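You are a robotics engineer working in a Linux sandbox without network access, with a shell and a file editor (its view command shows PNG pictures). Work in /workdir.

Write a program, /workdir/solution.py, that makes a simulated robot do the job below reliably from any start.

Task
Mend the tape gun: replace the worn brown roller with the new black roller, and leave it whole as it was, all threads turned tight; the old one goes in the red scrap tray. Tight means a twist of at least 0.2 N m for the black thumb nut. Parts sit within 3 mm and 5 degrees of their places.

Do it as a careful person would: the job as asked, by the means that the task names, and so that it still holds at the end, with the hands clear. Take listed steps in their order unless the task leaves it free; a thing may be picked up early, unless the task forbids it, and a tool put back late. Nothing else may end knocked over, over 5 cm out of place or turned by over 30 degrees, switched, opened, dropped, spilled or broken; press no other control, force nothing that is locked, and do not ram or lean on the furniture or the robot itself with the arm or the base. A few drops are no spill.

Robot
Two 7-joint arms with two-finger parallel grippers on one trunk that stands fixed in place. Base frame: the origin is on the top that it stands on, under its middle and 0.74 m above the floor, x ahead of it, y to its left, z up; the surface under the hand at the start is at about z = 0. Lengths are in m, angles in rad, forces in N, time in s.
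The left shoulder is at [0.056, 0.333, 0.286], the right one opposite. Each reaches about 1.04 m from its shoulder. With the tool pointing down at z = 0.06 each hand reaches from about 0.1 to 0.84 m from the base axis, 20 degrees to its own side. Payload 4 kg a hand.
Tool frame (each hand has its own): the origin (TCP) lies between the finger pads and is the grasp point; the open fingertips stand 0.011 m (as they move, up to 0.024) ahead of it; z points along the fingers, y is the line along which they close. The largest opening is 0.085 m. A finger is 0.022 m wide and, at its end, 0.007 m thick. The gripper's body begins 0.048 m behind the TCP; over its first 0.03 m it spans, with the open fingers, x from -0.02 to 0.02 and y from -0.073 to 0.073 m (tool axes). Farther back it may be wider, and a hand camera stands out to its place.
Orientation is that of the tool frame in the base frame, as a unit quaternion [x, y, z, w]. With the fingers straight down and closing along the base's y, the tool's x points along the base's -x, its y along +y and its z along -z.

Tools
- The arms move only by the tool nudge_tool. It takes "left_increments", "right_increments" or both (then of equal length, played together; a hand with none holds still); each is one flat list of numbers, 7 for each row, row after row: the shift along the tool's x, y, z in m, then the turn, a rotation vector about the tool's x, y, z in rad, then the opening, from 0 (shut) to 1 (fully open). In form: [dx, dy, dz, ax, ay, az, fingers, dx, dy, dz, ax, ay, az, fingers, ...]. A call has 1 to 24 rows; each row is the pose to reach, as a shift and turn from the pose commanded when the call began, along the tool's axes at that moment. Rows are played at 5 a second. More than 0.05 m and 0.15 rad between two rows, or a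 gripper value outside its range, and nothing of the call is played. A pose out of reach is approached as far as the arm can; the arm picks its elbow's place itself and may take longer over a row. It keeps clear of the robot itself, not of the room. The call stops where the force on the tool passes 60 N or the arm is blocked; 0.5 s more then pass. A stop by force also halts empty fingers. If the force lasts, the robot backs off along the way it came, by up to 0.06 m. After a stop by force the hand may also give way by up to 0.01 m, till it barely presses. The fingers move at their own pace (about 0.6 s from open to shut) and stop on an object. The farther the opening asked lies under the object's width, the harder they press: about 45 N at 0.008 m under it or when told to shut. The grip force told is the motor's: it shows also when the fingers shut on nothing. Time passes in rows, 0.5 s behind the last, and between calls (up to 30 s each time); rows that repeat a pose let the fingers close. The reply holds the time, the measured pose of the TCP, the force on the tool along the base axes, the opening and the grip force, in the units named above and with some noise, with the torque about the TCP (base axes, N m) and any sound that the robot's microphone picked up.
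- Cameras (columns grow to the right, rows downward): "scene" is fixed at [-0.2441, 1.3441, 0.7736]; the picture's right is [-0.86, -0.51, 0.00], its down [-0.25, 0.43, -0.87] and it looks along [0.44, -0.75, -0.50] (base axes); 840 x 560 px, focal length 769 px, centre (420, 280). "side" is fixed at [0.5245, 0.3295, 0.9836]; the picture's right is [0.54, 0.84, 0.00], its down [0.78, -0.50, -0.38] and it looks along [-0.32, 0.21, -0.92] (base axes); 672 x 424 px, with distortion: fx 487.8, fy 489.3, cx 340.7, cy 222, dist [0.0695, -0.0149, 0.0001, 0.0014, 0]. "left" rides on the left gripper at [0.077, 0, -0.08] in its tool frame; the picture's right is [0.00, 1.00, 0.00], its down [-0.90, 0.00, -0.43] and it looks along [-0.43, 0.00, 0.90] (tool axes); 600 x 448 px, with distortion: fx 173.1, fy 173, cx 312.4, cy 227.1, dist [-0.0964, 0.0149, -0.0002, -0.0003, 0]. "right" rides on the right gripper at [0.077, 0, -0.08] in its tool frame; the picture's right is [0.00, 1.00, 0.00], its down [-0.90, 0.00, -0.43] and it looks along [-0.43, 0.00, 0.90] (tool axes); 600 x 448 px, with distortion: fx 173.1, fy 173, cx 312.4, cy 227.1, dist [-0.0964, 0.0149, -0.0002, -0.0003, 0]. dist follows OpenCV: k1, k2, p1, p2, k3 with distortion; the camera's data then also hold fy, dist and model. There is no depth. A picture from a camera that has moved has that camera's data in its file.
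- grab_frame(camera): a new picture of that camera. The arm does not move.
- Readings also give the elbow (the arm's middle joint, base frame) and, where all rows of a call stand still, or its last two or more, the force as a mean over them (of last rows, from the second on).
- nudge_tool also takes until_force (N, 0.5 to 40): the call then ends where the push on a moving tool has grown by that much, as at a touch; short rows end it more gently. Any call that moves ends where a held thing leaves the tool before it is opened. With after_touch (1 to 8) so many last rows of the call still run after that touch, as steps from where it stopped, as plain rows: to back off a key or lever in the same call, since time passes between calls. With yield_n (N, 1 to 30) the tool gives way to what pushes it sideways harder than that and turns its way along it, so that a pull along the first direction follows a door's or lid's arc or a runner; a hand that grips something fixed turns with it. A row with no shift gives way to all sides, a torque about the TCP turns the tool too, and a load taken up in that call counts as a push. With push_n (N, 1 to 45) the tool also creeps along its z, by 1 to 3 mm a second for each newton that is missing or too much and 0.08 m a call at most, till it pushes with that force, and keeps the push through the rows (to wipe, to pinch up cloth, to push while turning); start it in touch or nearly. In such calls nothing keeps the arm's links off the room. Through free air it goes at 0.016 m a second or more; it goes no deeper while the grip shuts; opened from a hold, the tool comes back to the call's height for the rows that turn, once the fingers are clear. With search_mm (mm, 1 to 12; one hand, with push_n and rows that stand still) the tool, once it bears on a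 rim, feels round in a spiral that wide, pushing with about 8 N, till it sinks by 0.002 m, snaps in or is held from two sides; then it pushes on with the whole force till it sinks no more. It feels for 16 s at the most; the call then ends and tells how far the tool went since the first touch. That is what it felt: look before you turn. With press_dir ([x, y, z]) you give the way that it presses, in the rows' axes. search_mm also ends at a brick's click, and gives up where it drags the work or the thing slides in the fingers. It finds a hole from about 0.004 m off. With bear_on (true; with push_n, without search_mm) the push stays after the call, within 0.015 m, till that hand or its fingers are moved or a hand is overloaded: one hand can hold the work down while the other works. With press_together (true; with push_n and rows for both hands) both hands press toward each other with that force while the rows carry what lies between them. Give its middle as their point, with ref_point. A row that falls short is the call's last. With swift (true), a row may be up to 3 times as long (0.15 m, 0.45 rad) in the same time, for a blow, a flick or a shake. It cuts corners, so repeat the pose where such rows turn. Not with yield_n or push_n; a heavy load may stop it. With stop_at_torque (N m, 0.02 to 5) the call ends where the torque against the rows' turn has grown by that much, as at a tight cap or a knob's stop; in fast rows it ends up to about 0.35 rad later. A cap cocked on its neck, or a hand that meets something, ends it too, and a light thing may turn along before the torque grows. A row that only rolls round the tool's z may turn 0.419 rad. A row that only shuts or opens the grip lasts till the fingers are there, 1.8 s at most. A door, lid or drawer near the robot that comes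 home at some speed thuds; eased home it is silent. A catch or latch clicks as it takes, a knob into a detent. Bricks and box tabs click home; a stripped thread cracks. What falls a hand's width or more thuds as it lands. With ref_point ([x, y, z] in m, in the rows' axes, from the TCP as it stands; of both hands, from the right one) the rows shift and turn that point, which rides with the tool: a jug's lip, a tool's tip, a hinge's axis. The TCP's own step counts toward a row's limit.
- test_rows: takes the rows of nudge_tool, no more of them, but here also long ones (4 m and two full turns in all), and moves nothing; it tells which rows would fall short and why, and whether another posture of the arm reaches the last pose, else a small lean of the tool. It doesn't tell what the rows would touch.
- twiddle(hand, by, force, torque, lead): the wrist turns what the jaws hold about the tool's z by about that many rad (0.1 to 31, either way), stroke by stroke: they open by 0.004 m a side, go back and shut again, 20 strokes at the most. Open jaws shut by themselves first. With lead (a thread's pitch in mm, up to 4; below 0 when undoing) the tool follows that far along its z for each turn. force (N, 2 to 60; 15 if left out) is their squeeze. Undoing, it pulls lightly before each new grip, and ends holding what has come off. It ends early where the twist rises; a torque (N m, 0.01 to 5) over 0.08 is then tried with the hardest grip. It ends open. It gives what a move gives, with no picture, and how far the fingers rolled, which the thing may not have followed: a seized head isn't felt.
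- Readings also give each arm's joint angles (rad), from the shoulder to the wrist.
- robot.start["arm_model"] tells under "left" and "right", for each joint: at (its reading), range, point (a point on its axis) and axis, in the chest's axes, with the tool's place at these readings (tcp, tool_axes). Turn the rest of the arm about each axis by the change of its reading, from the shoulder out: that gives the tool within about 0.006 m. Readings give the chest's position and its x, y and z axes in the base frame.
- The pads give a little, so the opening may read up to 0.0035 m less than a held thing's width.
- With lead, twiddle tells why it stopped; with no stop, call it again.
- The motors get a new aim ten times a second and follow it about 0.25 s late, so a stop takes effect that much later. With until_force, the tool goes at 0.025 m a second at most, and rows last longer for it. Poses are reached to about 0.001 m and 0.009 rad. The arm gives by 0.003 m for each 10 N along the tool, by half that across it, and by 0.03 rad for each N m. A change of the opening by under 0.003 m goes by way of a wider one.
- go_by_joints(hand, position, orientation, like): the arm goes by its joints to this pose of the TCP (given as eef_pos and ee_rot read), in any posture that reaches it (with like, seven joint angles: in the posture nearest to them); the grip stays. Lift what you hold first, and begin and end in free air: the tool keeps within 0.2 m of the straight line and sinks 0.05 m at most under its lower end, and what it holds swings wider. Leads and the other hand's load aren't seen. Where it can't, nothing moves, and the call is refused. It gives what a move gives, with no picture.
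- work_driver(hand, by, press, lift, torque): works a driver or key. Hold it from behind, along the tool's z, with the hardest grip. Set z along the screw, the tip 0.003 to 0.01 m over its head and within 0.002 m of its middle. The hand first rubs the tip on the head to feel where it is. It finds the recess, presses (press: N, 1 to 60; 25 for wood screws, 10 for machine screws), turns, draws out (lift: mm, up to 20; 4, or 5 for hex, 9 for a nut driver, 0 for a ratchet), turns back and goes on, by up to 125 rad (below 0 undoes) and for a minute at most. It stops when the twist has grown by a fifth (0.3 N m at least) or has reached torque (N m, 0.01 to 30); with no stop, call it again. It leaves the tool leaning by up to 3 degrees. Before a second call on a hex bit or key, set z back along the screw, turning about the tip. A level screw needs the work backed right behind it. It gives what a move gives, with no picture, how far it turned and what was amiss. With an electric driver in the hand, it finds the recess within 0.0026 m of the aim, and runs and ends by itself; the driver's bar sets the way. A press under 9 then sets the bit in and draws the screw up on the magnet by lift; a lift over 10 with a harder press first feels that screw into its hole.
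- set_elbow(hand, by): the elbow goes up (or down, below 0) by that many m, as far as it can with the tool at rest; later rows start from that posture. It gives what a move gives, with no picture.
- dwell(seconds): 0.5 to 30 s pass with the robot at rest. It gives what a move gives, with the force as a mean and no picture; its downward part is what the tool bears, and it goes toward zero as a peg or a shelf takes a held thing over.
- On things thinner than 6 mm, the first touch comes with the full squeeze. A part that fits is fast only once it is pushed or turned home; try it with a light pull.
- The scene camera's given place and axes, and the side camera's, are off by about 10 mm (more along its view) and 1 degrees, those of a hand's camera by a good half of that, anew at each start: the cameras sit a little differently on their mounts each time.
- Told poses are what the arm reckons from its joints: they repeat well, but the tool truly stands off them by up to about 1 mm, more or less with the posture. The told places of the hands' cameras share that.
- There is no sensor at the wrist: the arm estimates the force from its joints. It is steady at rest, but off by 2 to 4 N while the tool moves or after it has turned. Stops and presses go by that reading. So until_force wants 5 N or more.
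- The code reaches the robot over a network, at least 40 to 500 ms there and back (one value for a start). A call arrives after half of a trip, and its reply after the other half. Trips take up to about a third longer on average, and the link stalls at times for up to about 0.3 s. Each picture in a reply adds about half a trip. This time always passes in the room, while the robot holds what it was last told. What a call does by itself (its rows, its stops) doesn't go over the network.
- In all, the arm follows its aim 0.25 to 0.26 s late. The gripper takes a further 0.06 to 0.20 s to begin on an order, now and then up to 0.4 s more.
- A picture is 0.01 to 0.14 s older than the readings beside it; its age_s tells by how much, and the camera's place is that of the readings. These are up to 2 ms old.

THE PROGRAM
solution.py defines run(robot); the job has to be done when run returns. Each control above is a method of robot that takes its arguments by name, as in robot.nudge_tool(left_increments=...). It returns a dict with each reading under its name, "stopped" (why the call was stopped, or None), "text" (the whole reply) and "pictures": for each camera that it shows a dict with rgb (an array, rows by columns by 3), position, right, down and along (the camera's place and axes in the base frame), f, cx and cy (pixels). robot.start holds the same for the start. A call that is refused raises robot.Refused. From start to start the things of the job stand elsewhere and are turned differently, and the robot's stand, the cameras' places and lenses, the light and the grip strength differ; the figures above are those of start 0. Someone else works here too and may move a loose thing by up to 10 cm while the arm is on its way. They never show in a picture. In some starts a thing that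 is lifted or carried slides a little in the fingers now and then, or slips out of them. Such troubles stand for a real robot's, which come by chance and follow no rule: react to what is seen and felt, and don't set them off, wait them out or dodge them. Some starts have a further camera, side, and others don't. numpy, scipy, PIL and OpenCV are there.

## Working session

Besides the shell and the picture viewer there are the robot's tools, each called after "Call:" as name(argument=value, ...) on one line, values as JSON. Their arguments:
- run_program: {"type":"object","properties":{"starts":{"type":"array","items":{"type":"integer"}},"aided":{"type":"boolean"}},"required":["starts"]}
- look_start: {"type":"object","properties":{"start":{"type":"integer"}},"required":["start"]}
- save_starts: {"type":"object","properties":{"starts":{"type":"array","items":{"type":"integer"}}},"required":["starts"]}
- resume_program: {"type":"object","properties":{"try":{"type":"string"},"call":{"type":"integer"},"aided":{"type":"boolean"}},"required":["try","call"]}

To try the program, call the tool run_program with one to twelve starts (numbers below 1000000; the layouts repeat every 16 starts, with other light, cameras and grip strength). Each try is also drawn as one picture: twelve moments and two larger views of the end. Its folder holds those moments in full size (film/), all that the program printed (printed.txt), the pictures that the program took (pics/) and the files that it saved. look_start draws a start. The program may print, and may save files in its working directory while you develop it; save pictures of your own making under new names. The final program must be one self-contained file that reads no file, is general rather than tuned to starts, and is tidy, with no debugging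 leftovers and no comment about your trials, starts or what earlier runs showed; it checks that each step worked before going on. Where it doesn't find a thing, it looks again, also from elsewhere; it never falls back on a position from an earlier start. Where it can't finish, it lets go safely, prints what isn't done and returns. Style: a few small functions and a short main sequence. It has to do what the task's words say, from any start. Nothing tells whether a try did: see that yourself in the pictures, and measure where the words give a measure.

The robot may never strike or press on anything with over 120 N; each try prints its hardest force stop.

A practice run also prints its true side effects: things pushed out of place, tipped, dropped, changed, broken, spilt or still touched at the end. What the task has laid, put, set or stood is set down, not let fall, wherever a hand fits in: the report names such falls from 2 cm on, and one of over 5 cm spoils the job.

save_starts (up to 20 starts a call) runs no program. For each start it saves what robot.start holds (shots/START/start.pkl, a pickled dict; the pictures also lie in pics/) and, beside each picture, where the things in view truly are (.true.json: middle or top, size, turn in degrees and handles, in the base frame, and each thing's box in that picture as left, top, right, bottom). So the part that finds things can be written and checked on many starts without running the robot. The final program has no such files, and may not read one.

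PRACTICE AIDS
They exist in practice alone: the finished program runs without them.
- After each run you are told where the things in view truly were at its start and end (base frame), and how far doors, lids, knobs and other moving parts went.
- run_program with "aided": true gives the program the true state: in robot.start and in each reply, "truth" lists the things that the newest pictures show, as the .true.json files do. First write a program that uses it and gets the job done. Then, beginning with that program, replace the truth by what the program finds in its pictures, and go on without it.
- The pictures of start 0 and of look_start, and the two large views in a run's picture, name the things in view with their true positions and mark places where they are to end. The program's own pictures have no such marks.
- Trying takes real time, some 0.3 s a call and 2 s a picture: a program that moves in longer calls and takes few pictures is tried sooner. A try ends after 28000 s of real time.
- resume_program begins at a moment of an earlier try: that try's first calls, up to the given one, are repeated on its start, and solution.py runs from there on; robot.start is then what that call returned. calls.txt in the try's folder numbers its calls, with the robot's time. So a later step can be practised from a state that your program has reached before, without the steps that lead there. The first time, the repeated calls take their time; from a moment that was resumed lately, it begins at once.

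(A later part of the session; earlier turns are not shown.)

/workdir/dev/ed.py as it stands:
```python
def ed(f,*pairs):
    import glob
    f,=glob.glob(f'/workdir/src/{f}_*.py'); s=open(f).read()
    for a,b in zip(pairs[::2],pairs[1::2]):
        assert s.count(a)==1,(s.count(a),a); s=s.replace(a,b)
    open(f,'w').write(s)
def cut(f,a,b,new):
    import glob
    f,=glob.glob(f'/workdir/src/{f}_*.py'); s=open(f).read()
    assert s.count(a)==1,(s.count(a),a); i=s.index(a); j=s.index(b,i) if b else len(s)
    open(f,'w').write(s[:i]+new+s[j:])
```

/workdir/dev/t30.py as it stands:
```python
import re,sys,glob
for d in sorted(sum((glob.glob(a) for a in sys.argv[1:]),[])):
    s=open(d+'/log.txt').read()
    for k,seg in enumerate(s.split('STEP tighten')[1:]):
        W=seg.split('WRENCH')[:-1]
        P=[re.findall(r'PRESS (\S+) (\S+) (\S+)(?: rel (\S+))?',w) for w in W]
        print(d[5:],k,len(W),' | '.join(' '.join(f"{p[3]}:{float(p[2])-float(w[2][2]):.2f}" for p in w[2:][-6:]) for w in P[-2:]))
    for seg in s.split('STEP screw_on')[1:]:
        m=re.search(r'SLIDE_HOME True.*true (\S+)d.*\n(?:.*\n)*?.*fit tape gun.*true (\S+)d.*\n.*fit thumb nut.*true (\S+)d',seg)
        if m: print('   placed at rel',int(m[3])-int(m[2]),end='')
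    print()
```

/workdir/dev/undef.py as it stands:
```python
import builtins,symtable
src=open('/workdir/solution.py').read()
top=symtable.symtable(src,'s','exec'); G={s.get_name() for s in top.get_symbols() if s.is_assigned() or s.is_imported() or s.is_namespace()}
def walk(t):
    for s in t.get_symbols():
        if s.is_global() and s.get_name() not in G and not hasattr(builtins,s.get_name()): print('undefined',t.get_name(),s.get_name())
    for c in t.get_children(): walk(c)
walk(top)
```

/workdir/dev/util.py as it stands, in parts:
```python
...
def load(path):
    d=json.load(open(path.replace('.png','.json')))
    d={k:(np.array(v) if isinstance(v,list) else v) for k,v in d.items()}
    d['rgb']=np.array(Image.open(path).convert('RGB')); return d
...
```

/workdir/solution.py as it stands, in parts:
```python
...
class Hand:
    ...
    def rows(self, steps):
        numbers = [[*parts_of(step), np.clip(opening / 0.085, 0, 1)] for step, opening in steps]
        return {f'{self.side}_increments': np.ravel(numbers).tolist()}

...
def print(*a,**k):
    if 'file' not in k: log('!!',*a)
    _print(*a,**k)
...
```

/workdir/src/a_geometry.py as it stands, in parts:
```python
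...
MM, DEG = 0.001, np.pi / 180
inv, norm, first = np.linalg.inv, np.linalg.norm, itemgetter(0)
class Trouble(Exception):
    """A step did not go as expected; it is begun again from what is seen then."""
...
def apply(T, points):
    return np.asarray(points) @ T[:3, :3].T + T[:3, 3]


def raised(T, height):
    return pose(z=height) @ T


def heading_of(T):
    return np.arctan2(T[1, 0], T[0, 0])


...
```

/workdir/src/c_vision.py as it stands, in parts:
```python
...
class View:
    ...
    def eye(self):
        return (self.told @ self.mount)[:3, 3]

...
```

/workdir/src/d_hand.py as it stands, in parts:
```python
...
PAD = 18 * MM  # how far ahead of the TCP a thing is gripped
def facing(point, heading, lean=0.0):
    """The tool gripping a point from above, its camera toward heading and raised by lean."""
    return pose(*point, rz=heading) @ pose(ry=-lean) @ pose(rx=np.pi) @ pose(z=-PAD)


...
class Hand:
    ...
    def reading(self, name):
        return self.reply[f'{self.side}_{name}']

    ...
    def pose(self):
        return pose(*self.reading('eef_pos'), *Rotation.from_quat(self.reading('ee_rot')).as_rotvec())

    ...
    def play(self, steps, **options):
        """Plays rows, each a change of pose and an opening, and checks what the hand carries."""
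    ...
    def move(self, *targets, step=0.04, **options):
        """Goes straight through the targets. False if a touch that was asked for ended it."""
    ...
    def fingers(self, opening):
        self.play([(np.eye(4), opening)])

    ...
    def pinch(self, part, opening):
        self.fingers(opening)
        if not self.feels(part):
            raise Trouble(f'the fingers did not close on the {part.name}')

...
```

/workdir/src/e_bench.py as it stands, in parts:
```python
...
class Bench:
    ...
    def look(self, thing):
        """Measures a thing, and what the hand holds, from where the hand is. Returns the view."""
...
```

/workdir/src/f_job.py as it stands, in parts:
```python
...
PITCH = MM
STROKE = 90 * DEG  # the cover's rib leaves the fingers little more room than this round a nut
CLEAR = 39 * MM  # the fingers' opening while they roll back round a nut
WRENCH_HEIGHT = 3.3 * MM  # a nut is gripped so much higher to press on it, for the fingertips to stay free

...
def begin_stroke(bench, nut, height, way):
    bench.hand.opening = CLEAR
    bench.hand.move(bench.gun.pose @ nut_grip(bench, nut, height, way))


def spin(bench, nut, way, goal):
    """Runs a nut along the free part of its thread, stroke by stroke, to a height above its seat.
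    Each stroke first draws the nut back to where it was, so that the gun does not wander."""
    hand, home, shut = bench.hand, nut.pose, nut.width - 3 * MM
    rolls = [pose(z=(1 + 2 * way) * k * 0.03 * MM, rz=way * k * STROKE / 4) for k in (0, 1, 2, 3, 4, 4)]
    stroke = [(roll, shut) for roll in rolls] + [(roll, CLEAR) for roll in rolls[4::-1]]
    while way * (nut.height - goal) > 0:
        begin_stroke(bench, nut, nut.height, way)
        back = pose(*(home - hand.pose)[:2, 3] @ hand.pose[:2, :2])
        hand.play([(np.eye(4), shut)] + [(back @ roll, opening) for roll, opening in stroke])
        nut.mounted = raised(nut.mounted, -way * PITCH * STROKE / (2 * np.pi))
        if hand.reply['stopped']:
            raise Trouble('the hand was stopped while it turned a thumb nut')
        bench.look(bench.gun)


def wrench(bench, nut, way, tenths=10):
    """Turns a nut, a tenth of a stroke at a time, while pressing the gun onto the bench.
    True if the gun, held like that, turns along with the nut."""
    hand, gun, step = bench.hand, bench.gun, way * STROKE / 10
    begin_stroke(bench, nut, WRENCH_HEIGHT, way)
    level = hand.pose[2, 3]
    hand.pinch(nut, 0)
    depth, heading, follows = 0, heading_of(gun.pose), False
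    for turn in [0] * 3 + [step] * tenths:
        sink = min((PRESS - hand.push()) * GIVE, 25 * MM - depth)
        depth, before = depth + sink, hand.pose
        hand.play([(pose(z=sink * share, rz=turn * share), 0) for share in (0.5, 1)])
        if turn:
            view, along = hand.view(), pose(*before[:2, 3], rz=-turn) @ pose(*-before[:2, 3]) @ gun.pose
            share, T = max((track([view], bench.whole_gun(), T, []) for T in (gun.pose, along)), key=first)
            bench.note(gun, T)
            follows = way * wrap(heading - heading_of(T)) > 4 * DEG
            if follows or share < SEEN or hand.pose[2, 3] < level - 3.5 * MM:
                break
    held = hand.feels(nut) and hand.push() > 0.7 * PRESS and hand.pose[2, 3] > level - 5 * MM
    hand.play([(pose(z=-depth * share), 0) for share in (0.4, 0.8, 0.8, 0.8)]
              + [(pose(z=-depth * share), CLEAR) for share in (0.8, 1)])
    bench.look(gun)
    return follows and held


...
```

View /workdir/v/a.png

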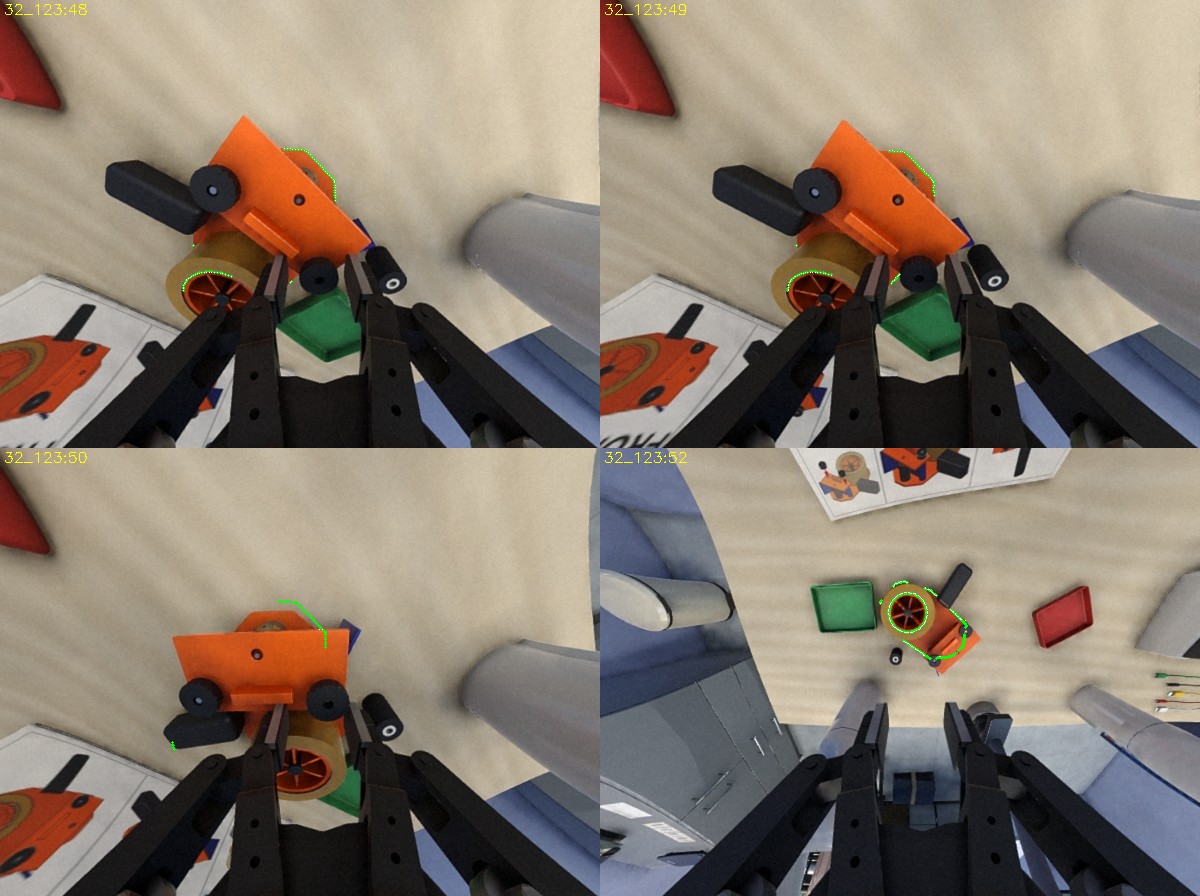

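```bash
cd /workdir; cp solution.py sol_dev_032.py; cat dev/build.sh; cat dev/t29.py; python dev/t29.py 'runs/032_*' | cut -c1-260
cat src/a_geometry.py src/b_things.py src/c_vision.py src/d_hand.py > solution.py
cat >> solution.py <<'EOF'

def run(robot):
    h = Hand(robot, 'left')
    def say(tag):
        r = robot.grab_frame(camera='left')
        tr = {t['name'] + str(i): (t['centre'], t['yaw']) for i, t in enumerate(r.get('truth', [])) if any(k in t['name'] for k in ('nut', 'cover'))}
        print(tag, np.round(h.pose[:3, 3] / MM, 1), round(heading_of(h.pose) / DEG, 1), h.reading('width'), h.reading('gripper_force'), h.reading('contact_force'), h.reading('joint angles'), tr)
    say('start')
    h.play([(np.eye(4), 0.021)]); say('shut')
    back = pose(*(np.array([0.2134, 0.1646]) - h.pose[:2, 3]) @ h.pose[:2, :2])
    h.play([(back, 0.021)]); say('back')
    for k in range(4):
        h.play([(pose(rz=-np.pi / 8), 0.021)]); say('roll')
    h.play([(np.eye(4), 0.039)]); say('open')
EOF
```

```text
cd /workdir; if [ "$1" = final ]; then cat src/*.py > solution.py; else cat src/*.py dev/hooks.py $@ > solution.py; fi; python -c "exec(open('/workdir/solution.py').read().replace(\"open('log.txt','w')\",'None'))" && wc -l solution.py
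python dev/undef.py
exec(open('dev/common.py').read())
import collections
rows=[]
for d in sorted(glob.glob(sys.argv[1]+'/fits.pkl')):
    F=[f for f in pickle.load(open(d,'rb')) if f['name']=='tape gun' and f['others'] and abs(f['width']-0.039)<0.0025 and f['tool'][2,3]<0.097]
    hand=[l.split()[3] for l in open(d[:-8]+'log.txt') if ' USE ' in l][0]
    out=collections.defaultdict(str); dr=collections.defaultdict(float)
    for a,b in zip(F,F[1:]):
        if b['pic']!=a['pic']+1: continue
        y=42 if apply(inv(b['T']),b['tool'][:3,3])[1]>0 else -42
        sa,sb=(apply(f['T'],np.array([0,y,65])*MM) for f in (a,b))
        rel=wrap(heading_of(b['tool'])-heading_of(b['T']))/DEG
        way=1 if round(rel/45)%4==3 else -1
        na,nb=(min((t for t in f['truth'] if 'nut' in t['name']),key=lambda t:norm(t['centre']-s)) for f,s in ((a,sa),(b,sb)))
        j=(sb-sa)@b['T'][:3,:3]/MM; off=(sa-apply(b['tool'],[0,0,PAD]))@b['tool'][:3,:3]/MM
        ph=(na['yaw']-heading_of(b['tool'])/DEG+22.5)%45-22.5; turn=(nb['yaw']-na['yaw']+180)%360-180
        dh=wrap(heading_of(b['T'])-heading_of(a['T']))/DEG
        rows.append((d[5:-9],hand,way,y,round(rel),norm(j),np.degrees(np.arctan2(j[1],j[0])),ph,turn,off[0],off[1],dh,(b['tool'][2,3]-PAD-na['centre'][2])/MM))
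        out[way,y]+='.' if norm(j)<3.5 else str(round(rows[-1][6]/45)%8); dr[way,y]+=dh
    print(d[5:-9].ljust(12),hand[0],rows[-1][4],*[f"{v:23}{dr[k]:4.0f} |" for k,v in out.items()])
pickle.dump(rows,open('/tmp/rows.pkl','wb'))
032_start122 l 136 ......5150......15.....   5 | ...........15..........   5 | ..................       -3 | ..................       -3 |
032_start123 l -45 .....15..151.5....2.0.    0 | .......................  10 | ..316.............       -4 | .....3.7..........       -2 |
032_start124 l 135 .......................   3 | .......................   2 | 73...2............       -5 | ...73.73.....37...       -6 |
032_start125 l -45 .......................   3 | .......................   4 | ..................       -5 | ......37..........      -10 |
032_start126 r 135 ............51.........  16 | .....50.....51.......5.  11 | ..................       -1 | .......73.........       -3 |
032_start127 r 135 .......................   6 | ...................50..   6 | ..................       -4 | ..3073............       -4 |
032_start128 l 135 ................15....5   8 | ..26...51..51..15......   2 | ..................       -4 | ....3.........04..       -7 |
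032_start129 r 135 ..........51...1.......   9 | ......5.1..............   5 | .................7       -1 | ..................       -2 |
032_start130 r 135 .......................   8 | .........51............  10 | ..................       -2 | ..................       -5 |
032_start131 r 138 .......................   6 | .51..5151..............   6 | ..................       -2 | 63...73.73....7..3       -5 |
032_start132 r 136 ...51..................   8 | ..51...................   8 | ..................       -4 | ......30......7.3.       -7 |
032_start133 r 134 .......................   9 | .......................   6 | ..................       -3 | ....73..6.........       -5 |
```

Call:
resume_program(try="032_start123", call=148, aided=true)

```text
start 123: the program ran to its end; ended at 255 s after 15 calls; force stops 1, the hardest at 60 N; side effects: none; picture: runs/033_start123/film.png
truly, at the start (base frame, m): orange tape gun middle [0.269, 0.093, 0.036], turned -1.0 degrees; new black roller middle [0.189, 0.244, 0.023], turned -141.0 degrees; blue guard middle [0.197, 0.129, 0.029], turned -1.0 degrees; orange side cover middle [0.202, 0.123, 0.063], turned -1.0 degrees; black thumb nut middle [0.213, 0.165, 0.065], turned -1.0 degrees; black thumb nut middle [0.212, 0.081, 0.065], turned -1.0 degrees; worn brown roller middle [0.187, 0.121, 0.027], turned -1.0 degrees; red scrap tray top [0.288, -0.147, 0.004], turned -58.0 degrees; tape gun leaflet middle [0.591, 0.179, 0.133], turned -79.0 degrees; red scrap tray middle [0.288, -0.147, 0.011], turned -58.0 degrees; green spares tray middle [0.307, 0.295, 0.011], turned -98.0 degrees
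truly, at the end (base frame, m): orange tape gun middle [0.27, 0.104, 0.036], turned 5.0 degrees; new black roller middle [0.189, 0.244, 0.023], turned -141.0 degrees; blue guard middle [0.195, 0.133, 0.029], turned 5.0 degrees; orange side cover middle [0.201, 0.127, 0.063], turned 5.0 degrees; black thumb nut middle [0.208, 0.169, 0.071], turned 158.0 degrees; black thumb nut middle [0.215, 0.086, 0.065], turned 5.0 degrees; worn brown roller middle [0.186, 0.124, 0.027], turned 4.0 degrees; red scrap tray top [0.288, -0.147, 0.004], turned -58.0 degrees; green spares tray middle [0.307, 0.295, 0.011], turned -98.0 degrees; red scrap tray middle [0.288, -0.147, 0.011], turned -58.0 degrees; thermal printer middle [0.31, -0.475, 0.068], turned -90.0 degrees; tape gun leaflet middle [0.591, 0.179, 0.133], turned -79.0 degrees
start [218.4 166.   91.7] -133.5 0.0404 2.6 [-2.2, -5.2, 8.2] [-0.138, 0.681, -1.339, 2.468, 1.026, 0.789, 0.339] {'orange side cover3': ([0.21, 0.13, 0.063], 1.0), 'black thumb nut4': ([0.22, 0.173, 0.071], 66.0), 'black thumb nut5': ([0.222, 0.089, 0.065], 1.0)}
shut [218.1 166.6  94.6] -133.5 0.024 10.2 [0.3, -1.7, -2.6] [-0.166, 0.675, -1.356, 2.47, 1.016, 0.784, 0.356] {'orange side cover3': ([0.212, 0.128, 0.063], 1.0), 'black thumb nut4': ([0.222, 0.171, 0.071], 69.0), 'black thumb nut5': ([0.223, 0.087, 0.065], 1.0)}
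back [213.1 164.9  94.7] -133.5 0.024 11.6 [1.4, 0.0, -1.3] [-0.14, 0.665, -1.353, 2.475, 1.011, 0.778, 0.335] {'orange side cover3': ([0.208, 0.127, 0.063], 2.0), 'black thumb nut4': ([0.217, 0.17, 0.071], 69.0), 'black thumb nut5': ([0.22, 0.086, 0.065], 2.0)}
roll [213.2 164.1  94.8] -110.7 0.024 11.6 [0.2, -2.4, -0.9] [-0.042, 0.485, -1.103, 2.471, 0.813, 0.586, 0.204] {'orange side cover3': ([0.206, 0.128, 0.063], 3.0), 'black thumb nut4': ([0.215, 0.17, 0.071], 91.0), 'black thumb nut5': ([0.219, 0.087, 0.065], 3.0)}
roll [212.9 164.6  94.7] -88.4 0.024 11.2 [-0.9, 1.1, 2.1] [0.133, 0.368, -0.831, 2.475, 0.583, 0.48, 0.084] {'orange side cover3': ([0.204, 0.129, 0.063], 4.0), 'black thumb nut4': ([0.212, 0.171, 0.071], 114.0), 'black thumb nut5': ([0.217, 0.088, 0.065], 3.0)}
roll [213.3 164.4  94.7] -65.8 0.024 11.3 [-1.3, 0.1, -1.9] [0.34, 0.298, -0.555, 2.484, 0.356, 0.421, -0.052] {'orange side cover3': ([0.202, 0.128, 0.063], 4.0), 'black thumb nut4': ([0.21, 0.17, 0.071], 136.0), 'black thumb nut5': ([0.216, 0.087, 0.065], 4.0)}
roll [213.4 165.1  94.5] -43.4 0.024 11.6 [-2.2, -0.5, -1.6] [0.571, 0.258, -0.265, 2.494, 0.136, 0.393, -0.195] {'orange side cover3': ([0.201, 0.127, 0.063], 5.0), 'black thumb nut4': ([0.208, 0.169, 0.071], 158.0), 'black thumb nut5': ([0.215, 0.086, 0.065], 5.0)}
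open [213.3 165.1  94.5] -43.6 0.0396 0.1 [-3.0, -0.8, -2.3] [0.571, 0.258, -0.267, 2.494, 0.14, 0.393, -0.197] {'orange side cover3': ([0.201, 0.127, 0.063], 5.0), 'black thumb nut4': ([0.208, 0.169, 0.071], 158.0), 'black thumb nut5': ([0.215, 0.086, 0.065], 5.0)}
```

```bash
cd /workdir; cp sol_dev_032.py solution.py; python - <<'EOF'
import pickle,collections
R=pickle.load(open('/tmp/rows.pkl','rb'))
print(len(R), collections.Counter(abs(round(r[8])) for r in R))
print([ (r[0][-3:],r[2],r[3],round(r[5],1),round(r[8]),round(r[9],1),round(r[10],1)) for r in R if r[5]>3.5][:60])
EOF
grep -l "tape gun was not seen" runs/0[2-3]*/printed.txt | while read f; do echo $f $(grep "tape gun was not seen" $f | cut -d: -f1 | tr '\n' ' '); done
```

```text
983 Counter({90: 579, 91: 276, 89: 59, 92: 20, 88: 12, 86: 11, 87: 11, 85: 4, 93: 4, 94: 2, 95: 2, 82: 1, 52: 1, 84: 1})
[('122', -1, 42, np.float64(5.5), 92, np.float64(0.6), np.float64(1.9)), ('122', -1, 42, np.float64(4.5), 90, np.float64(-3.4), np.float64(0.3)), ('122', -1, 42, np.float64(6.5), 91, np.float64(0.2), np.float64(0.7)), ('122', -1, 42, np.float64(6.8), 90, np.float64(-5.6), np.float64(-1.3)), ('122', -1, 42, np.float64(4.6), 82, np.float64(-0.1), np.float64(-0.8)), ('122', -1, 42, np.float64(4.2), 92, np.float64(4.8), np.float64(1.0)), ('122', -1, -42, np.float64(7.8), 89, np.float64(0.2), np.float64(0.5)), ('122', -1, -42, np.float64(7.6), 90, np.float64(8.4), np.float64(-0.8)), ('123', -1, 42, np.float64(5.2), 89, np.float64(-0.2), np.float64(1.0)), ('123', -1, 42, np.float64(6.0), 90, np.float64(-6.5), np.float64(-0.1)), ('123', -1, 42, np.float64(5.4), 89, np.float64(-0.1), np.float64(1.6)), ('123', -1, 42, np.float64(6.1), 89, np.float64(-5.8), np.float64(0.8)), ('123', -1, 42, np.float64(4.8), 91, np.float64(0.1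), np.float64(0.6)), ('123', -1, 42, np.float64(4.2), 92, np.float64(-5.1), np.float64(1.8)), ('123', -1, 42, np.float64(4.2), 87, np.float64(-3.0), np.float64(-0.5)), ('123', -1, 42, np.float64(4.9), 52, np.float64(-4.6), np.float64(-4.1)), ('123', 1, 42, np.float64(7.5), -87, np.float64(-0.0), np.float64(-1.0)), ('123', 1, 42, np.float64(7.0), -91, np.float64(-3.9), np.float64(3.3)), ('123', 1, 42, np.float64(6.1), -95, np.float64(-5.6), np.float64(-3.3)), ('123', 1, -42, np.float64(7.2), -89, np.float64(0.7), np.float64(-1.3)), ('123', 1, -42, np.float64(7.1), -90, np.float64(-7.2), np.float64(-1.3)), ('124', 1, 42, np.float64(7.8), -86, np.float64(-0.2), np.float64(0.8)), ('124', 1, 42, np.float64(6.7), -91, np.float64(-7.9), np.float64(2.0)), ('124', 1, 42, np.float64(3.7), -90, np.float64(-3.1), np.float64(0.6)), ('124', 1, -42, np.float64(5.1), -89, np.float64(0.5), np.float64(-1.2)), ('124', 1, -42, np.float64(5.4), -90, np.float64(-5.0), np.float64(-1.4)), ('124', 1, -42, np.float64(6.6), -84, np.float64(0.7), np.float64(0.5)), ('124', 1, -42, np.float64(6.6), -92, np.float64(-5.3), np.float64(0.7)), ('124', 1, -42, np.float64(6.3), -89, np.float64(1.3), np.float64(0.6)), ('124', 1, -42, np.float64(7.1), -93, np.float64(7.5), np.float64(-0.5)), ('125', 1, -42, np.float64(4.0), -92, np.float64(-1.1), np.float64(0.9)), ('125', 1, -42, np.float64(3.9), -91, np.float64(-4.5), np.float64(2.3)), ('126', -1, 42, np.float64(4.2), 92, np.float64(1.2), np.float64(2.1)), ('126', -1, 42, np.float64(4.2), 91, np.float64(-1.9), np.float64(1.1)), ('126', -1, -42, np.float64(6.9), 90, np.float64(2.5), np.float64(1.0)), ('126', -1, -42, np.float64(5.7), 91, np.float64(-5.0), np.float64(0.0)), ('126', -1, -42, np.float64(7.2), 91, np.float64(0.8), np.float64(2.4)), ('126', -1, -42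, np.float64(6.8), 90, np.float64(-6.4), np.float64(1.7)), ('126', -1, -42, np.float64(8.4), 90, np.float64(2.0), np.float64(1.1)), ('126', 1, -42, np.float64(3.8), -89, np.float64(1.5), np.float64(-0.4)), ('126', 1, -42, np.float64(4.1), -90, np.float64(-3.5), np.float64(0.0)), ('127', -1, -42, np.float64(4.0), 90, np.float64(-0.7), np.float64(-0.5)), ('127', -1, -42, np.float64(5.6), 90, np.float64(-3.8), np.float64(-1.1)), ('127', 1, -42, np.float64(3.7), -91, np.float64(1.2), np.float64(-0.0)), ('127', 1, -42, np.float64(3.7), -91, np.float64(4.2), np.float64(-2.7)), ('127', 1, -42, np.float64(7.5), -87, np.float64(1.6), np.float64(-0.9)), ('127', 1, -42, np.float64(7.3), -90, np.float64(-6.1), np.float64(-2.3)), ('128', -1, 42, np.float64(5.1), 88, np.float64(-0.4), np.float64(1.8)), ('128', -1, 42, np.float64(6.3), 91, np.float64(5.6), np.float64(0.3)), ('128', -1, 42, np.float64(8.1), 92, np.float64(1.6), np.float64(0.8)), ('128', -1, -42, np.float64(4.6), 90, np.float64(0.3), np.float64(2.3)), ('128', -1, -42, np.float64(3.8), 90, np.float64(2.1), np.float64(-1.6)), ('128', -1, -42, np.float64(6.2), 89, np.float64(0.2), np.float64(-0.7)), ('128', -1, -42, np.float64(6.7), 90, np.float64(-5.5), np.float64(2.6)), ('128', -1, -42, np.float64(3.6), 85, np.float64(-1.2), np.float64(0.1)), ('128', -1, -42, np.float64(4.7), 95, np.float64(-3.9), np.float64(0.1)), ('128', -1, -42, np.float64(8.1), 87, np.float64(-0.0), np.float64(-0.2)), ('128', -1, -42, np.float64(8.6), 91, np.float64(7.1), np.float64(-1.8)), ('128', 1, -42, np.float64(4.1), -92, np.float64(2.8), np.float64(1.0)), ('128', 1, -42, np.float64(5.1), -89, np.float64(2.5), np.float64(-1.8))]
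runs/021_start21/printed.txt unscrew unscrew
runs/023_start22/printed.txt unscrew
runs/027_start66/printed.txt screw_on
runs/027_start77/printed.txt put_back put_back
runs/028_start80/printed.txt screw_on screw_on screw_on screw_on screw_on
runs/028_start92/printed.txt screw_on
runs/032_start122/printed.txt put_on
runs/032_start123/printed.txt unscrew
```

```bash
cd /workdir; cp -r src src_bak_032; python - <<'EOF'
exec(open('dev/ed.py').read())
ed('f', """        back = pose(*(home - hand.pose)[:2, 3] @ hand.pose[:2, :2])
        hand.play([(np.eye(4), shut)] + [(back @ roll, opening) for roll, opening in stroke])
""", """        hand.pinch(nut, shut)
        back = pose(*(home - hand.pose)[:2, 3] @ hand.pose[:2, :2])
        hand.play([(back @ roll, opening) for roll, opening in stroke])
""",
"""    begin_stroke(bench, nut, WRENCH_HEIGHT, way)
    level""", """    skip = round((heading_of(gun.pose) - heading_of(hand.pose)) / step) % 5  # to meet a pair of flats again
    begin_stroke(bench, nut, WRENCH_HEIGHT, way * (1 - skip / 5))
    level""",
"[step] * tenths:", "[step] * (tenths - skip):")
EOF
sh dev/build.sh; awk 'length>110' src/*.py
```

```text
1350 solution.py
```

Call:
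run_program(starts=[128,123], aided=true)

```text
start 128: the program ran to its end; ended at 1450 s after 1083 calls; force stops 0; side effects: none; picture: runs/034_start128/film.png
truly, at the start (base frame, m): orange tape gun middle [0.279, 0.484, 0.036], turned 6.0 degrees; new black roller middle [0.384, 0.752, 0.023], turned -38.0 degrees; blue guard middle [0.203, 0.511, 0.029], turned 6.0 degrees; orange side cover middle [0.209, 0.505, 0.063], turned 6.0 degrees; black thumb nut middle [0.215, 0.548, 0.065], turned 6.0 degrees; black thumb nut middle [0.225, 0.465, 0.065], turned 6.0 degrees; worn brown roller middle [0.194, 0.502, 0.027], turned 6.0 degrees; red scrap tray top [0.256, 0.27, 0.004], turned -102.0 degrees; thermal printer middle [0.31, -0.075, 0.068], turned -90.0 degrees; tape gun leaflet middle [0.576, 0.409, 0.133], turned -105.0 degrees; green spares tray middle [0.245, 0.718, 0.011], turned -104.0 degrees; red scrap tray middle [0.256, 0.27, 0.011], turned -102.0 degrees; green plug middle [0.14, -0.161, 0.005], turned 0.0 degrees
truly, at the end (base frame, m): orange tape gun middle [0.281, 0.483, 0.036], turned 6.0 degrees; new black roller middle [0.196, 0.502, 0.027], turned -77.0 degrees; blue guard middle [0.206, 0.512, 0.029], turned 6.0 degrees; orange side cover middle [0.21, 0.506, 0.063], turned 6.0 degrees; black thumb nut middle [0.218, 0.548, 0.065], turned -5.0 degrees; black thumb nut middle [0.226, 0.465, 0.065], turned -8.0 degrees; worn brown roller middle [0.257, 0.271, 0.027], turned 155.0 degrees; red scrap tray top [0.256, 0.27, 0.004], turned -102.0 degrees; small computer middle [0.295, -0.4, 0.036], turned -90.0 degrees; green spares tray middle [0.245, 0.718, 0.011], turned -104.0 degrees; thermal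 printer middle [0.31, -0.075, 0.068], turned -90.0 degrees; red scrap tray middle [0.256, 0.27, 0.011], turned -102.0 degrees; tape gun leaflet middle [0.576, 0.409, 0.133], turned -105.0 degrees; postal scale middle [0.3, -0.565, 0.04], turned -90.0 degrees

start 123: the program ran to its end; ended at 1557 s after 1125 calls; force stops 0; side effects: none; picture: runs/034_start123/film.png
truly, at the start (base frame, m): orange tape gun middle [0.269, 0.093, 0.036], turned -1.0 degrees; new black roller middle [0.189, 0.244, 0.023], turned -141.0 degrees; blue guard middle [0.197, 0.129, 0.029], turned -1.0 degrees; orange side cover middle [0.202, 0.123, 0.063], turned -1.0 degrees; black thumb nut middle [0.213, 0.165, 0.065], turned -1.0 degrees; black thumb nut middle [0.212, 0.081, 0.065], turned -1.0 degrees; worn brown roller middle [0.187, 0.121, 0.027], turned -1.0 degrees; red scrap tray top [0.288, -0.147, 0.004], turned -58.0 degrees; tape gun leaflet middle [0.591, 0.179, 0.133], turned -79.0 degrees; red scrap tray middle [0.288, -0.147, 0.011], turned -58.0 degrees; green spares tray middle [0.307, 0.295, 0.011], turned -98.0 degrees
truly, at the end (base frame, m): orange tape gun middle [0.269, 0.093, 0.036], turned -1.0 degrees; new black roller middle [0.188, 0.122, 0.027], turned 128.0 degrees; blue guard middle [0.198, 0.129, 0.029], turned -1.0 degrees; orange side cover middle [0.203, 0.123, 0.063], turned -2.0 degrees; black thumb nut middle [0.215, 0.165, 0.065], turned -36.0 degrees; black thumb nut middle [0.213, 0.081, 0.065], turned -66.0 degrees; worn brown roller middle [0.287, -0.147, 0.027], turned 17.0 degrees; red scrap tray top [0.288, -0.147, 0.004], turned -58.0 degrees; thermal printer middle [0.31, -0.475, 0.068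], turned -90.0 degrees; green spares tray middle [0.304, 0.307, 0.011], turned -94.0 degrees; red scrap tray middle [0.288, -0.147, 0.011], turned -58.0 degrees; tape gun leaflet middle [0.591, 0.179, 0.133], turned -79.0 degrees
unscrew: the tape gun was not seen where it had been
```

```bash
cd /workdir; grep -n -B16 -A22 '!!' runs/034_start123/log.txt | cut -c1-190; python dev/t30.py 'runs/034_*'; python dev/t29.py 'runs/034_*'; grep -n "MOVED green" runs/034_start123/log.txt
```

```text
96-[174 272s]    MOVED orange side cover [0.208, 0.126, 0.063] 2.0 0 by 6
97-[174 272s]    MOVED black thumb nut [0.217, 0.168, 0.071] -114.0 0 by 5
98-[174 272s]    MOVED worn brown roller [0.193, 0.124, 0.027] 1.0 0 by 6
99-[175 272s]   p51 fit tape gun xyc 1.00 (219.4 126.7 0.0) 2.0d tilt 0.0 err (0.5 0.6 0.0) true 2d 0 
100-[178 278s]    MOVED orange tape gun [0.286, 0.123, 0.036] 23.0 0 by 23
101-[178 278s]    MOVED blue guard [0.206, 0.128, 0.029] 23.0 0 by 9
102-[178 278s]    MOVED orange side cover [0.213, 0.123, 0.063] 23.0 0 by 8
103-[178 278s]    MOVED black thumb nut [0.207, 0.166, 0.071] -20.0 0 by 13
104-[178 278s]    MOVED black thumb nut [0.24, 0.089, 0.065] 23.0 0 by 20
105-[178 278s]    MOVED worn brown roller [0.2, 0.115, 0.027] 24.0 0 by 14
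106-[178 278s]    MOVED green spares tray [0.304, 0.306, 0.011] -94.0 0 by 11
107-[179 278s]   p52 fit tape gun xyc 0.13 (223.4 129.7 0.0) 8.2d tilt 0.0 err (-2.9 -14.1 0.0) true 23d 0 
108-[186 287s]   p54 fit tape gun xyc 0.97 (222.8 128.1 0.0) 23.2d tilt 0.0 err (-0.1 0.5 0.0) true 23d 0 
109-[186 287s]   p54 fit tape gun xyc 0.97 (222.8 128.1 0.0) 23.2d tilt 0.0 err (-0.1 0.5 0.0) true 23d 0 
110-[186 287s]   p54 fit tape gun xyc 0.97 (222.8 128.1 0.0) 23.2d tilt 0.0 err (-0.1 0.5 0.0) true 23d 0 
111-[186 287s]   p54 fit tape gun xyc 0.97 (222.8 128.1 0.0) 23.2d tilt 0.0 err (-0.1 0.5 0.0) true 23d 0 
112:[186 287s] !! unscrew: the tape gun was not seen where it had been
113-[200 306s]   p58 fit tape gun xyc 1.00 (223.1 127.9 0.0) 23.2d tilt 0.0 err (0.2 0.2 0.0) true 23d 0 
114-[202 308s]   p59 fit tape gun xyc 1.00 (223.1 127.8 0.0) 23.2d tilt 0.0 err (0.1 0.2 0.0) true 23d 0 
115-[209 320s]   p60 fit tape gun xyzabc 1.00 (223.3 127.7 0.0) 23.2d tilt 0.4 err (0.6 -0.0 -0.4) true 23d 0 
116-[214 326s]   CARRY thumb nut 4 goals -> (219.3 -0.1 123.6) 68.4d tilt 0.2 err (0.3 0.9 0.1) true 26d 0 h -67 lean 0
117-[215 326s]   p61 fit thumb nut xyzb 1.00 (219.5 0.2 124.1) 68.4d tilt 0.2 err (0.4 0.2 0.6) true 26d 0 
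118-[218 333s]    call {'until_force': 5} (219.6 -0.6 26.5) F [-0.5, 0.4, -0.3] T -0.01 w 0.026 44.4 STOP 
119-[221 336s]   p62 fit thumb nut xy 1.00 (219.8 -0.2 0.0) 68.2d tilt 0.0 err (0.8 0.8 -0.5) true 25d 0 
120-[221 336s] STEP unscrew thumb nut rt 753
121-[235 356s]   p66 fit tape gun xyc 1.00 (223.3 128.5 0.0) 22.9d tilt 0.0 err (0.3 0.5 0.0) true 23d 0 
122-[237 358s]   p67 fit tape gun xyc 0.97 (223.5 128.2 0.0) 22.9d tilt 0.0 err (0.5 0.2 0.0) true 23d 0 
123-[242 367s]   PRESS 89.3 22.9 0.13 rel 0
124-[243 368s]   PRESS 89.2 23.3 0.09 rel 0
125-[244 369s]   PRESS 89.2 23.2 0.07 rel 0
126-[245 370s]   PRESS 89.2 24.2 0.0 rel 9
127-[246 370s]   p68 fit tape gun xyc 0.94 (222.6 128.9 0.0) 22.8d tilt 0.0 err (0.6 0.9 0.0) true 23d 0 
128-[246 370s]   p68 fit tape gun xyc 0.29 (217.3 126.2 0.0) 31.3d tilt 0.0 err (-4.6 7.4 0.0) true 23d 0 
129-[247 372s]   PRESS 89.1 24.5 -0.01 rel 18
130-[248 372s]   p69 fit tape gun xyc 0.97 (222.4 128.8 0.0) 22.9d tilt 0.0 err (0.4 0.9 0.0) true 23d 0 
131-[248 372s]   p69 fit tape gun xyc 0.39 (217.0 126.0 0.0) 31.5d tilt 0.0 err (-5.0 7.5 0.0) true 23d 0 
132-[249 374s]   PRESS 89.1 21.7 0.16 rel 27
133-[250 374s]   p70 fit tape gun xyc 0.97 (222.3 129.0 0.0) 22.9d tilt 0.0 err (0.3 1.1 0.0) true 23d 0 
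134-[250 374s]   p70 fit tape gun xyc 0.97 (222.3 129.0 0.0) 23.0d tilt 0.0 err (0.3 1.2 0.0) true 23d 0 
034_start123 0 6 68:0.11 59:0.10 50:0.14 41:0.04 32:0.46 23:0.24 | -4:0.10 -12:0.30 -20:0.37 -29:0.58 -35:0.44 -36:0.44
034_start123 1 6 23:0.17 14:0.07 5:0.25 -4:0.24 -13:0.29 -22:0.18 | -31:0.22 -39:0.12 -47:0.20 -56:0.35 -64:0.50 -64:0.58
   placed at rel 2   placed at rel -22
034_start128 0 6 67:-0.06 59:-0.03 50:-0.07 41:0.06 32:0.00 23:0.01 | 23:0.00 14:0.18 6:0.24 -2:0.28 -10:0.46 -11:0.30
034_start128 1 6 68:-0.07 59:-0.11 50:-0.04 40:-0.10 32:0.06 23:-0.02 | 23:0.00 15:-0.01 6:0.17 -2:0.32 -10:0.42 -14:0.16
   placed at rel 23   placed at rel 23
034_start123 l -43 ....15......5115.....1.   9 | .......................   3 | ..................       -4 | ...........37....3       -8 |
034_start128 l 138 ..2........51..........   8 | .......................   3 | ..................       -5 | ..73............73       -9 |
106:[178 278s]    MOVED green spares tray [0.304, 0.306, 0.011] -94.0 0 by 11
```

```bash
cd /workdir; cat src/a_geometry.py src/b_things.py src/c_vision.py src/d_hand.py > solution.py
cat >> solution.py <<'EOF'

def run(robot):
    h = Hand(robot, 'left')
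    def truth():
        tr = h.reply['truth']
        nut = min((t for t in tr if 'nut' in t['name']), key=lambda t: norm(h.pose[:2, 3] - t['centre'][:2]))
        gun = [t for t in tr if t['name'] == 'orange side cover'][0]
        return np.array(nut['centre']), nut['yaw'], gun['yaw']
    def say():
        n, ny, gy = truth()
        off = (n - apply(h.pose, [0, 0, PAD])) @ h.pose[:3, :3] / MM
        return f"({off[0]:4.1f},{off[1]:4.1f}) g{gy:3.0f}"
    h.opening = 0.039
    h.move(raised(h.pose, 0.003))
    for i in range(60):
        way = 1 if i % 2 == 0 else -1
        n, ny, gy = truth()
        h.opening = 0.039
        h.move(facing(n + [0, 0, 0.002], (gy - 90 + way * 45) * DEG))
        out = [say()]
        h.fingers(0.021); out.append(say())
        b = 0 if i < 20 else (6 if (i // 2) % 2 else -6) * MM
        rolls = [pose(b) @ pose(z=(1 + 2 * way) * k * 0.03 * MM, rz=way * k * np.pi / 8) for k in (0, 1, 2, 3, 4, 4)]
        h.play([(r, 0.021) for r in rolls]); out.append(say())
        h.fingers(0.039); out.append(say())
        h.play([(pose(rz=-way * k * np.pi / 8), 0.039) for k in (1, 2, 3, 4)]); out.append(say())
        print(i, way, round(b / MM), ' | '.join(out), truth()[1] - truth()[2])
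EOF
```

```text
(no output)
```

Call:
resume_program(try="032_start123", call=148, aided=true)

```text
start 123: the program crashed; ended at 508 s after 127 calls; force stops 0; side effects: none; picture: runs/035_start123/film.png
truly, at the start (base frame, m): orange tape gun middle [0.269, 0.093, 0.036], turned -1.0 degrees; new black roller middle [0.189, 0.244, 0.023], turned -141.0 degrees; blue guard middle [0.197, 0.129, 0.029], turned -1.0 degrees; orange side cover middle [0.202, 0.123, 0.063], turned -1.0 degrees; black thumb nut middle [0.213, 0.165, 0.065], turned -1.0 degrees; black thumb nut middle [0.212, 0.081, 0.065], turned -1.0 degrees; worn brown roller middle [0.187, 0.121, 0.027], turned -1.0 degrees; red scrap tray top [0.288, -0.147, 0.004], turned -58.0 degrees; tape gun leaflet middle [0.591, 0.179, 0.133], turned -79.0 degrees; red scrap tray middle [0.288, -0.147, 0.011], turned -58.0 degrees; green spares tray middle [0.307, 0.295, 0.011], turned -98.0 degrees
truly, at the end (base frame, m): orange tape gun middle [0.254, 0.112, 0.036], turned -1.0 degrees; new black roller middle [0.189, 0.244, 0.023], turned -141.0 degrees; blue guard middle [0.182, 0.149, 0.029], turned -1.0 degrees; orange side cover middle [0.187, 0.142, 0.063], turned 0.0 degrees; black thumb nut middle [0.199, 0.184, 0.07], turned -22.0 degrees; black thumb nut middle [0.198, 0.1, 0.065], turned -1.0 degrees; worn brown roller middle [0.172, 0.14, 0.027], turned -2.0 degrees; red scrap tray top [0.288, -0.147, 0.004], turned -58.0 degrees; green spares tray middle [0.307, 0.295, 0.011], turned -98.0 degrees; red scrap tray middle [0.288, -0.147, 0.011], turned -58.0 degrees; thermal printer middle [0.31, -0.475, 0.068], turned -90.0 degrees; tape gun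 leaflet middle [0.591, 0.179, 0.133], turned -79.0 degrees
 0.6, 0.2) g  1 | (-1.1, 0.2) g  1 | (-1.2,-0.1) g  1 | (-1.2,-0.1) g  1 | ( 0.1, 2.0) g  1 68.0
8 1 0 ( 1.1,-0.8) g  1 | ( 1.8, 0.1) g  1 | ( 1.8, 0.3) g  1 | ( 1.8, 0.4) g  1 | (-0.8, 1.4) g  1 -22.0
9 -1 0 ( 0.2,-0.2) g  1 | ( 0.3, 0.1) g  1 | ( 0.1, 0.3) g  1 | (-0.7, 7.8) g  3 | ( 7.3, 1.6) g  3 64.0
10 1 0 ( 0.8,-0.4) g  3 | ( 0.8,-0.4) g  3 | ( 1.0,-0.2) g  3 | ( 0.9,-0.2) g  3 | ( 0.0, 1.3) g  3 -23.0
11 -1 0 ( 0.3,-0.1) g  3 | (-0.5, 0.4) g  3 | (-0.8, 0.5) g  3 | (-0.8, 0.5) g  3 | ( 0.7, 0.5) g  3 67.0
12 1 0 (-0.0, 0.1) g  3 | ( 0.1, 0.2) g  4 | ( 0.1, 0.0) g  3 | ( 0.1, 0.0) g  3 | (-0.4, 0.4) g  3 -23.0
13 -1 0 (-0.1,-0.4) g  3 | (-0.2,-0.2) g  3 | (-0.2, 0.2) g  3 | ( 0.0,-5.4) g  2 | (-4.7, 1.1) g  2 66.0
14 1 0 ( 0.6, 0.2) g  2 | ( 0.7, 0.2) g  2 | ( 0.4, 0.6) g  2 | ( 0.6, 0.4) g  2 | (-0.4, 0.9) g  2 -23.0
15 -1 0 (-0.5,-0.1) g  2 | (-0.5, 0.1) g  2 | (-0.3,-0.3) g  2 | (-0.2,-0.3) g  2 | (-0.6, 0.4) g  2 67.0
16 1 0 ( 0.5,-0.2) g  2 | ( 0.6, 0.6) g  2 | ( 0.2, 0.2) g  2 | ( 0.8, 0.8) g  2 | (-1.1, 0.6) g  2 -22.0
17 -1 0 ( 0.6,-1.0) g  2 | (-0.2, 0.0) g  2 | ( 0.2,-0.4) g  2 | (-0.4,-3.9) g  1 | (-3.8, 0.9) g  1 67.0
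18 1 0 ( 0.8, 0.1) g  1 | ( 0.9, 0.0) g  1 | ( 1.1, 0.0) g  1 | ( 1.1, 0.0) g  1 | ( 0.3, 0.8) g  1 -23.0
19 -1 0 (-0.2, 0.8) g  1 | (-0.2, 0.7) g  1 | (-0.8, 0.0) g  1 | (-0.8, 0.0) g  1 | ( 0.1, 0.7) g  1 67.0
20 1 -6 (-0.3,-0.4) g  1 | ( 0.7, 0.6) g  1 | ( 0.5, 0.7) g  0 | ( 0.3, 0.6) g  0 | (-0.2, 0.2) g  0 -21.0
21 -1 -6 ( 0.3, 1.0) g  0 | ( 0.5, 0.7) g  0 | ( 0.8,-0.1) g -1 | ( 0.8,-0.1) g -1 | ( 0.0,-0.9) g -1 69.0
22 1 6 (-0.2, 0.4) g -1 | (-0.1, 0.5) g -1 | (-0.3, 0.6) g -2 | (-0.0, 2.0) g -2 | (-2.1, 0.1) g -2 -21.0
23 -1 6 (-0.6,-0.2) g -2 | (-0.8, 0.1) g -2 | (-0.3, 0.4) g  0 | (-1.0,-0.3) g  0 | (-0.2, 0.8) g  0 66.0
24 1 -6 (-0.3,-0.5) g  0 | (-0.1,-0.4) g  0 | (-0.1, 0.2) g -1 | (-0.1, 0.2) g  0 | (-0.5, 0.1) g  0 -22.0
Traceback (most recent call last):
  File "solution.py", line 615, in run
    h.move(facing(n + [0, 0, 0.002], (gy - 90 + way * 45) * DEG))
    ~~~~~~^^^^^^^^^^^^^^^^^^^^^^^^^^^^^^^^^^^^^^^^^^^^^^^^^^^^^^^
  File "solution.py", line 542, in move
    raise Trouble(f'the {self.side} hand did not get where it was sent')
<run_path>.Trouble: the left hand did not get where it was sent
```

```bash
cd /workdir; python - <<'EOF'
exec(open('dev/ed.py').read())
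s=open('src/f_job.py').read()
a=s.index('def spin('); b=s.index('def wrench(')
s=s[:a]+'''def draw_back(bench, nut, home):
    """Draws the gun by a nut, without turning it, till that nut is where it was."""
    hand = bench.hand
    begin_stroke(bench, nut, nut.height, 0)
    hand.pinch(nut, LIGHT)
    hand.move(pose(*(home - nut.pose)[:2, 3]) @ hand.pose, step=2 * MM)
    hand.fingers(CLEAR)
    bench.look(bench.gun)


def spin(bench, nut, way, goal):
    """Runs a nut along the free part of its thread, stroke by stroke, to a height above its seat."""
    hand, home = bench.hand, nut.pose
    rolls = [pose(z=(1 + 2 * way) * k * 0.03 * MM, rz=way * k * STROKE / 4) for k in (0, 1, 2, 3, 4, 4)]
    while way * (nut.height - goal) > 0:
        if norm((home - nut.pose)[:2, 3]) > 6 * MM:
            draw_back(bench, nut, home)
        begin_stroke(bench, nut, nut.height, way)
        hand.pinch(nut, LIGHT)
        hand.play([(roll, LIGHT) for roll in rolls] + [(roll, CLEAR) for roll in rolls[4::-1]])
        nut.mounted = raised(nut.mounted, -way * PITCH * STROKE / (2 * np.pi))
        if hand.reply['stopped']:
            raise Trouble('the hand was stopped while it turned a thumb nut')
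        bench.look(bench.gun)


'''+s[b:]
open('src/f_job.py','w').write(s)
ed('f', "CLEAR = 39 * MM  # the fingers' opening while they roll back round a nut\n",
"LIGHT, CLEAR = 21 * MM, 39 * MM  # the fingers' openings to turn a loose nut, and to roll back round it\n")
EOF
sh dev/build.sh; awk 'length>110' src/*.py
```

```text
1359 solution.py
```

Call:
run_program(starts=[123,126], aided=true)

```text
start 123: the program ran to its end; ended at 1598 s after 1135 calls; force stops 0; side effects: none; picture: runs/036_start123/film.png
truly, at the start (base frame, m): orange tape gun middle [0.269, 0.093, 0.036], turned -1.0 degrees; new black roller middle [0.189, 0.244, 0.023], turned -141.0 degrees; blue guard middle [0.197, 0.129, 0.029], turned -1.0 degrees; orange side cover middle [0.202, 0.123, 0.063], turned -1.0 degrees; black thumb nut middle [0.213, 0.165, 0.065], turned -1.0 degrees; black thumb nut middle [0.212, 0.081, 0.065], turned -1.0 degrees; worn brown roller middle [0.187, 0.121, 0.027], turned -1.0 degrees; red scrap tray top [0.288, -0.147, 0.004], turned -58.0 degrees; tape gun leaflet middle [0.591, 0.179, 0.133], turned -79.0 degrees; red scrap tray middle [0.288, -0.147, 0.011], turned -58.0 degrees; green spares tray middle [0.307, 0.295, 0.011], turned -98.0 degrees
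truly, at the end (base frame, m): orange tape gun middle [0.269, 0.093, 0.036], turned -1.0 degrees; new black roller middle [0.188, 0.122, 0.027], turned 144.0 degrees; blue guard middle [0.198, 0.13, 0.029], turned -1.0 degrees; orange side cover middle [0.203, 0.124, 0.063], turned -2.0 degrees; black thumb nut middle [0.215, 0.165, 0.065], turned -59.0 degrees; black thumb nut middle [0.213, 0.081, 0.065], turned -21.0 degrees; worn brown roller middle [0.288, -0.147, 0.027], turned -30.0 degrees; red scrap tray top [0.288, -0.147, 0.004], turned -58.0 degrees; thermal printer middle [0.31, -0.475, 0.068], turned -90.0 degrees; green spares tray middle [0.307, 0.295, 0.011], turned -98.0 degrees; red scrap tray middle [0.288, -0.147, 0.011], turned -58.0 degrees; tape gun leaflet middle [0.591, 0.179, 0.133], turned -79.0 degrees

start 126: the program ran to its end; ended at 1426 s after 1208 calls; force stops 0; side effects: none; picture: runs/036_start126/film.png
truly, at the start (base frame, m): orange tape gun middle [0.22, 0.135, 0.036], turned 0.0 degrees; new black roller middle [0.157, 0.449, 0.023], turned -56.0 degrees; blue guard middle [0.148, 0.171, 0.029], turned 0.0 degrees; orange side cover middle [0.153, 0.164, 0.063], turned 0.0 degrees; black thumb nut middle [0.164, 0.206, 0.065], turned 0.0 degrees; black thumb nut middle [0.164, 0.122, 0.065], turned 0.0 degrees; worn brown roller middle [0.138, 0.162, 0.027], turned 0.0 degrees; red scrap tray top [0.241, -0.076, 0.004], turned -100.0 degrees; tape gun leaflet middle [0.505, 0.127, 0.133], turned -102.0 degrees; red scrap tray middle [0.241, -0.076, 0.011], turned -100.0 degrees; green spares tray middle [0.257, 0.366, 0.011], turned -96.0 degrees
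truly, at the end (base frame, m): orange tape gun middle [0.222, 0.135, 0.036], turned -2.0 degrees; new black roller middle [0.14, 0.164, 0.027], turned 13.0 degrees; blue guard middle [0.151, 0.173, 0.029], turned -2.0 degrees; orange side cover middle [0.156, 0.166, 0.063], turned -2.0 degrees; black thumb nut middle [0.168, 0.208, 0.065], turned -14.0 degrees; black thumb nut middle [0.165, 0.124, 0.065], turned -16.0 degrees; worn brown roller middle [0.241, -0.076, 0.027], turned -8.0 degrees; red scrap tray top [0.241, -0.076, 0.004], turned -100.0 degrees; green spares tray middle [0.257, 0.366, 0.011], turned -96.0 degrees; tape gun leaflet middle [0.505, 0.127, 0.133], turned -102.0 degrees; red scrap tray middle [0.241, -0.076, 0.011], turned -100.0 degrees
put_on: the new roller does not go onto its pins
```

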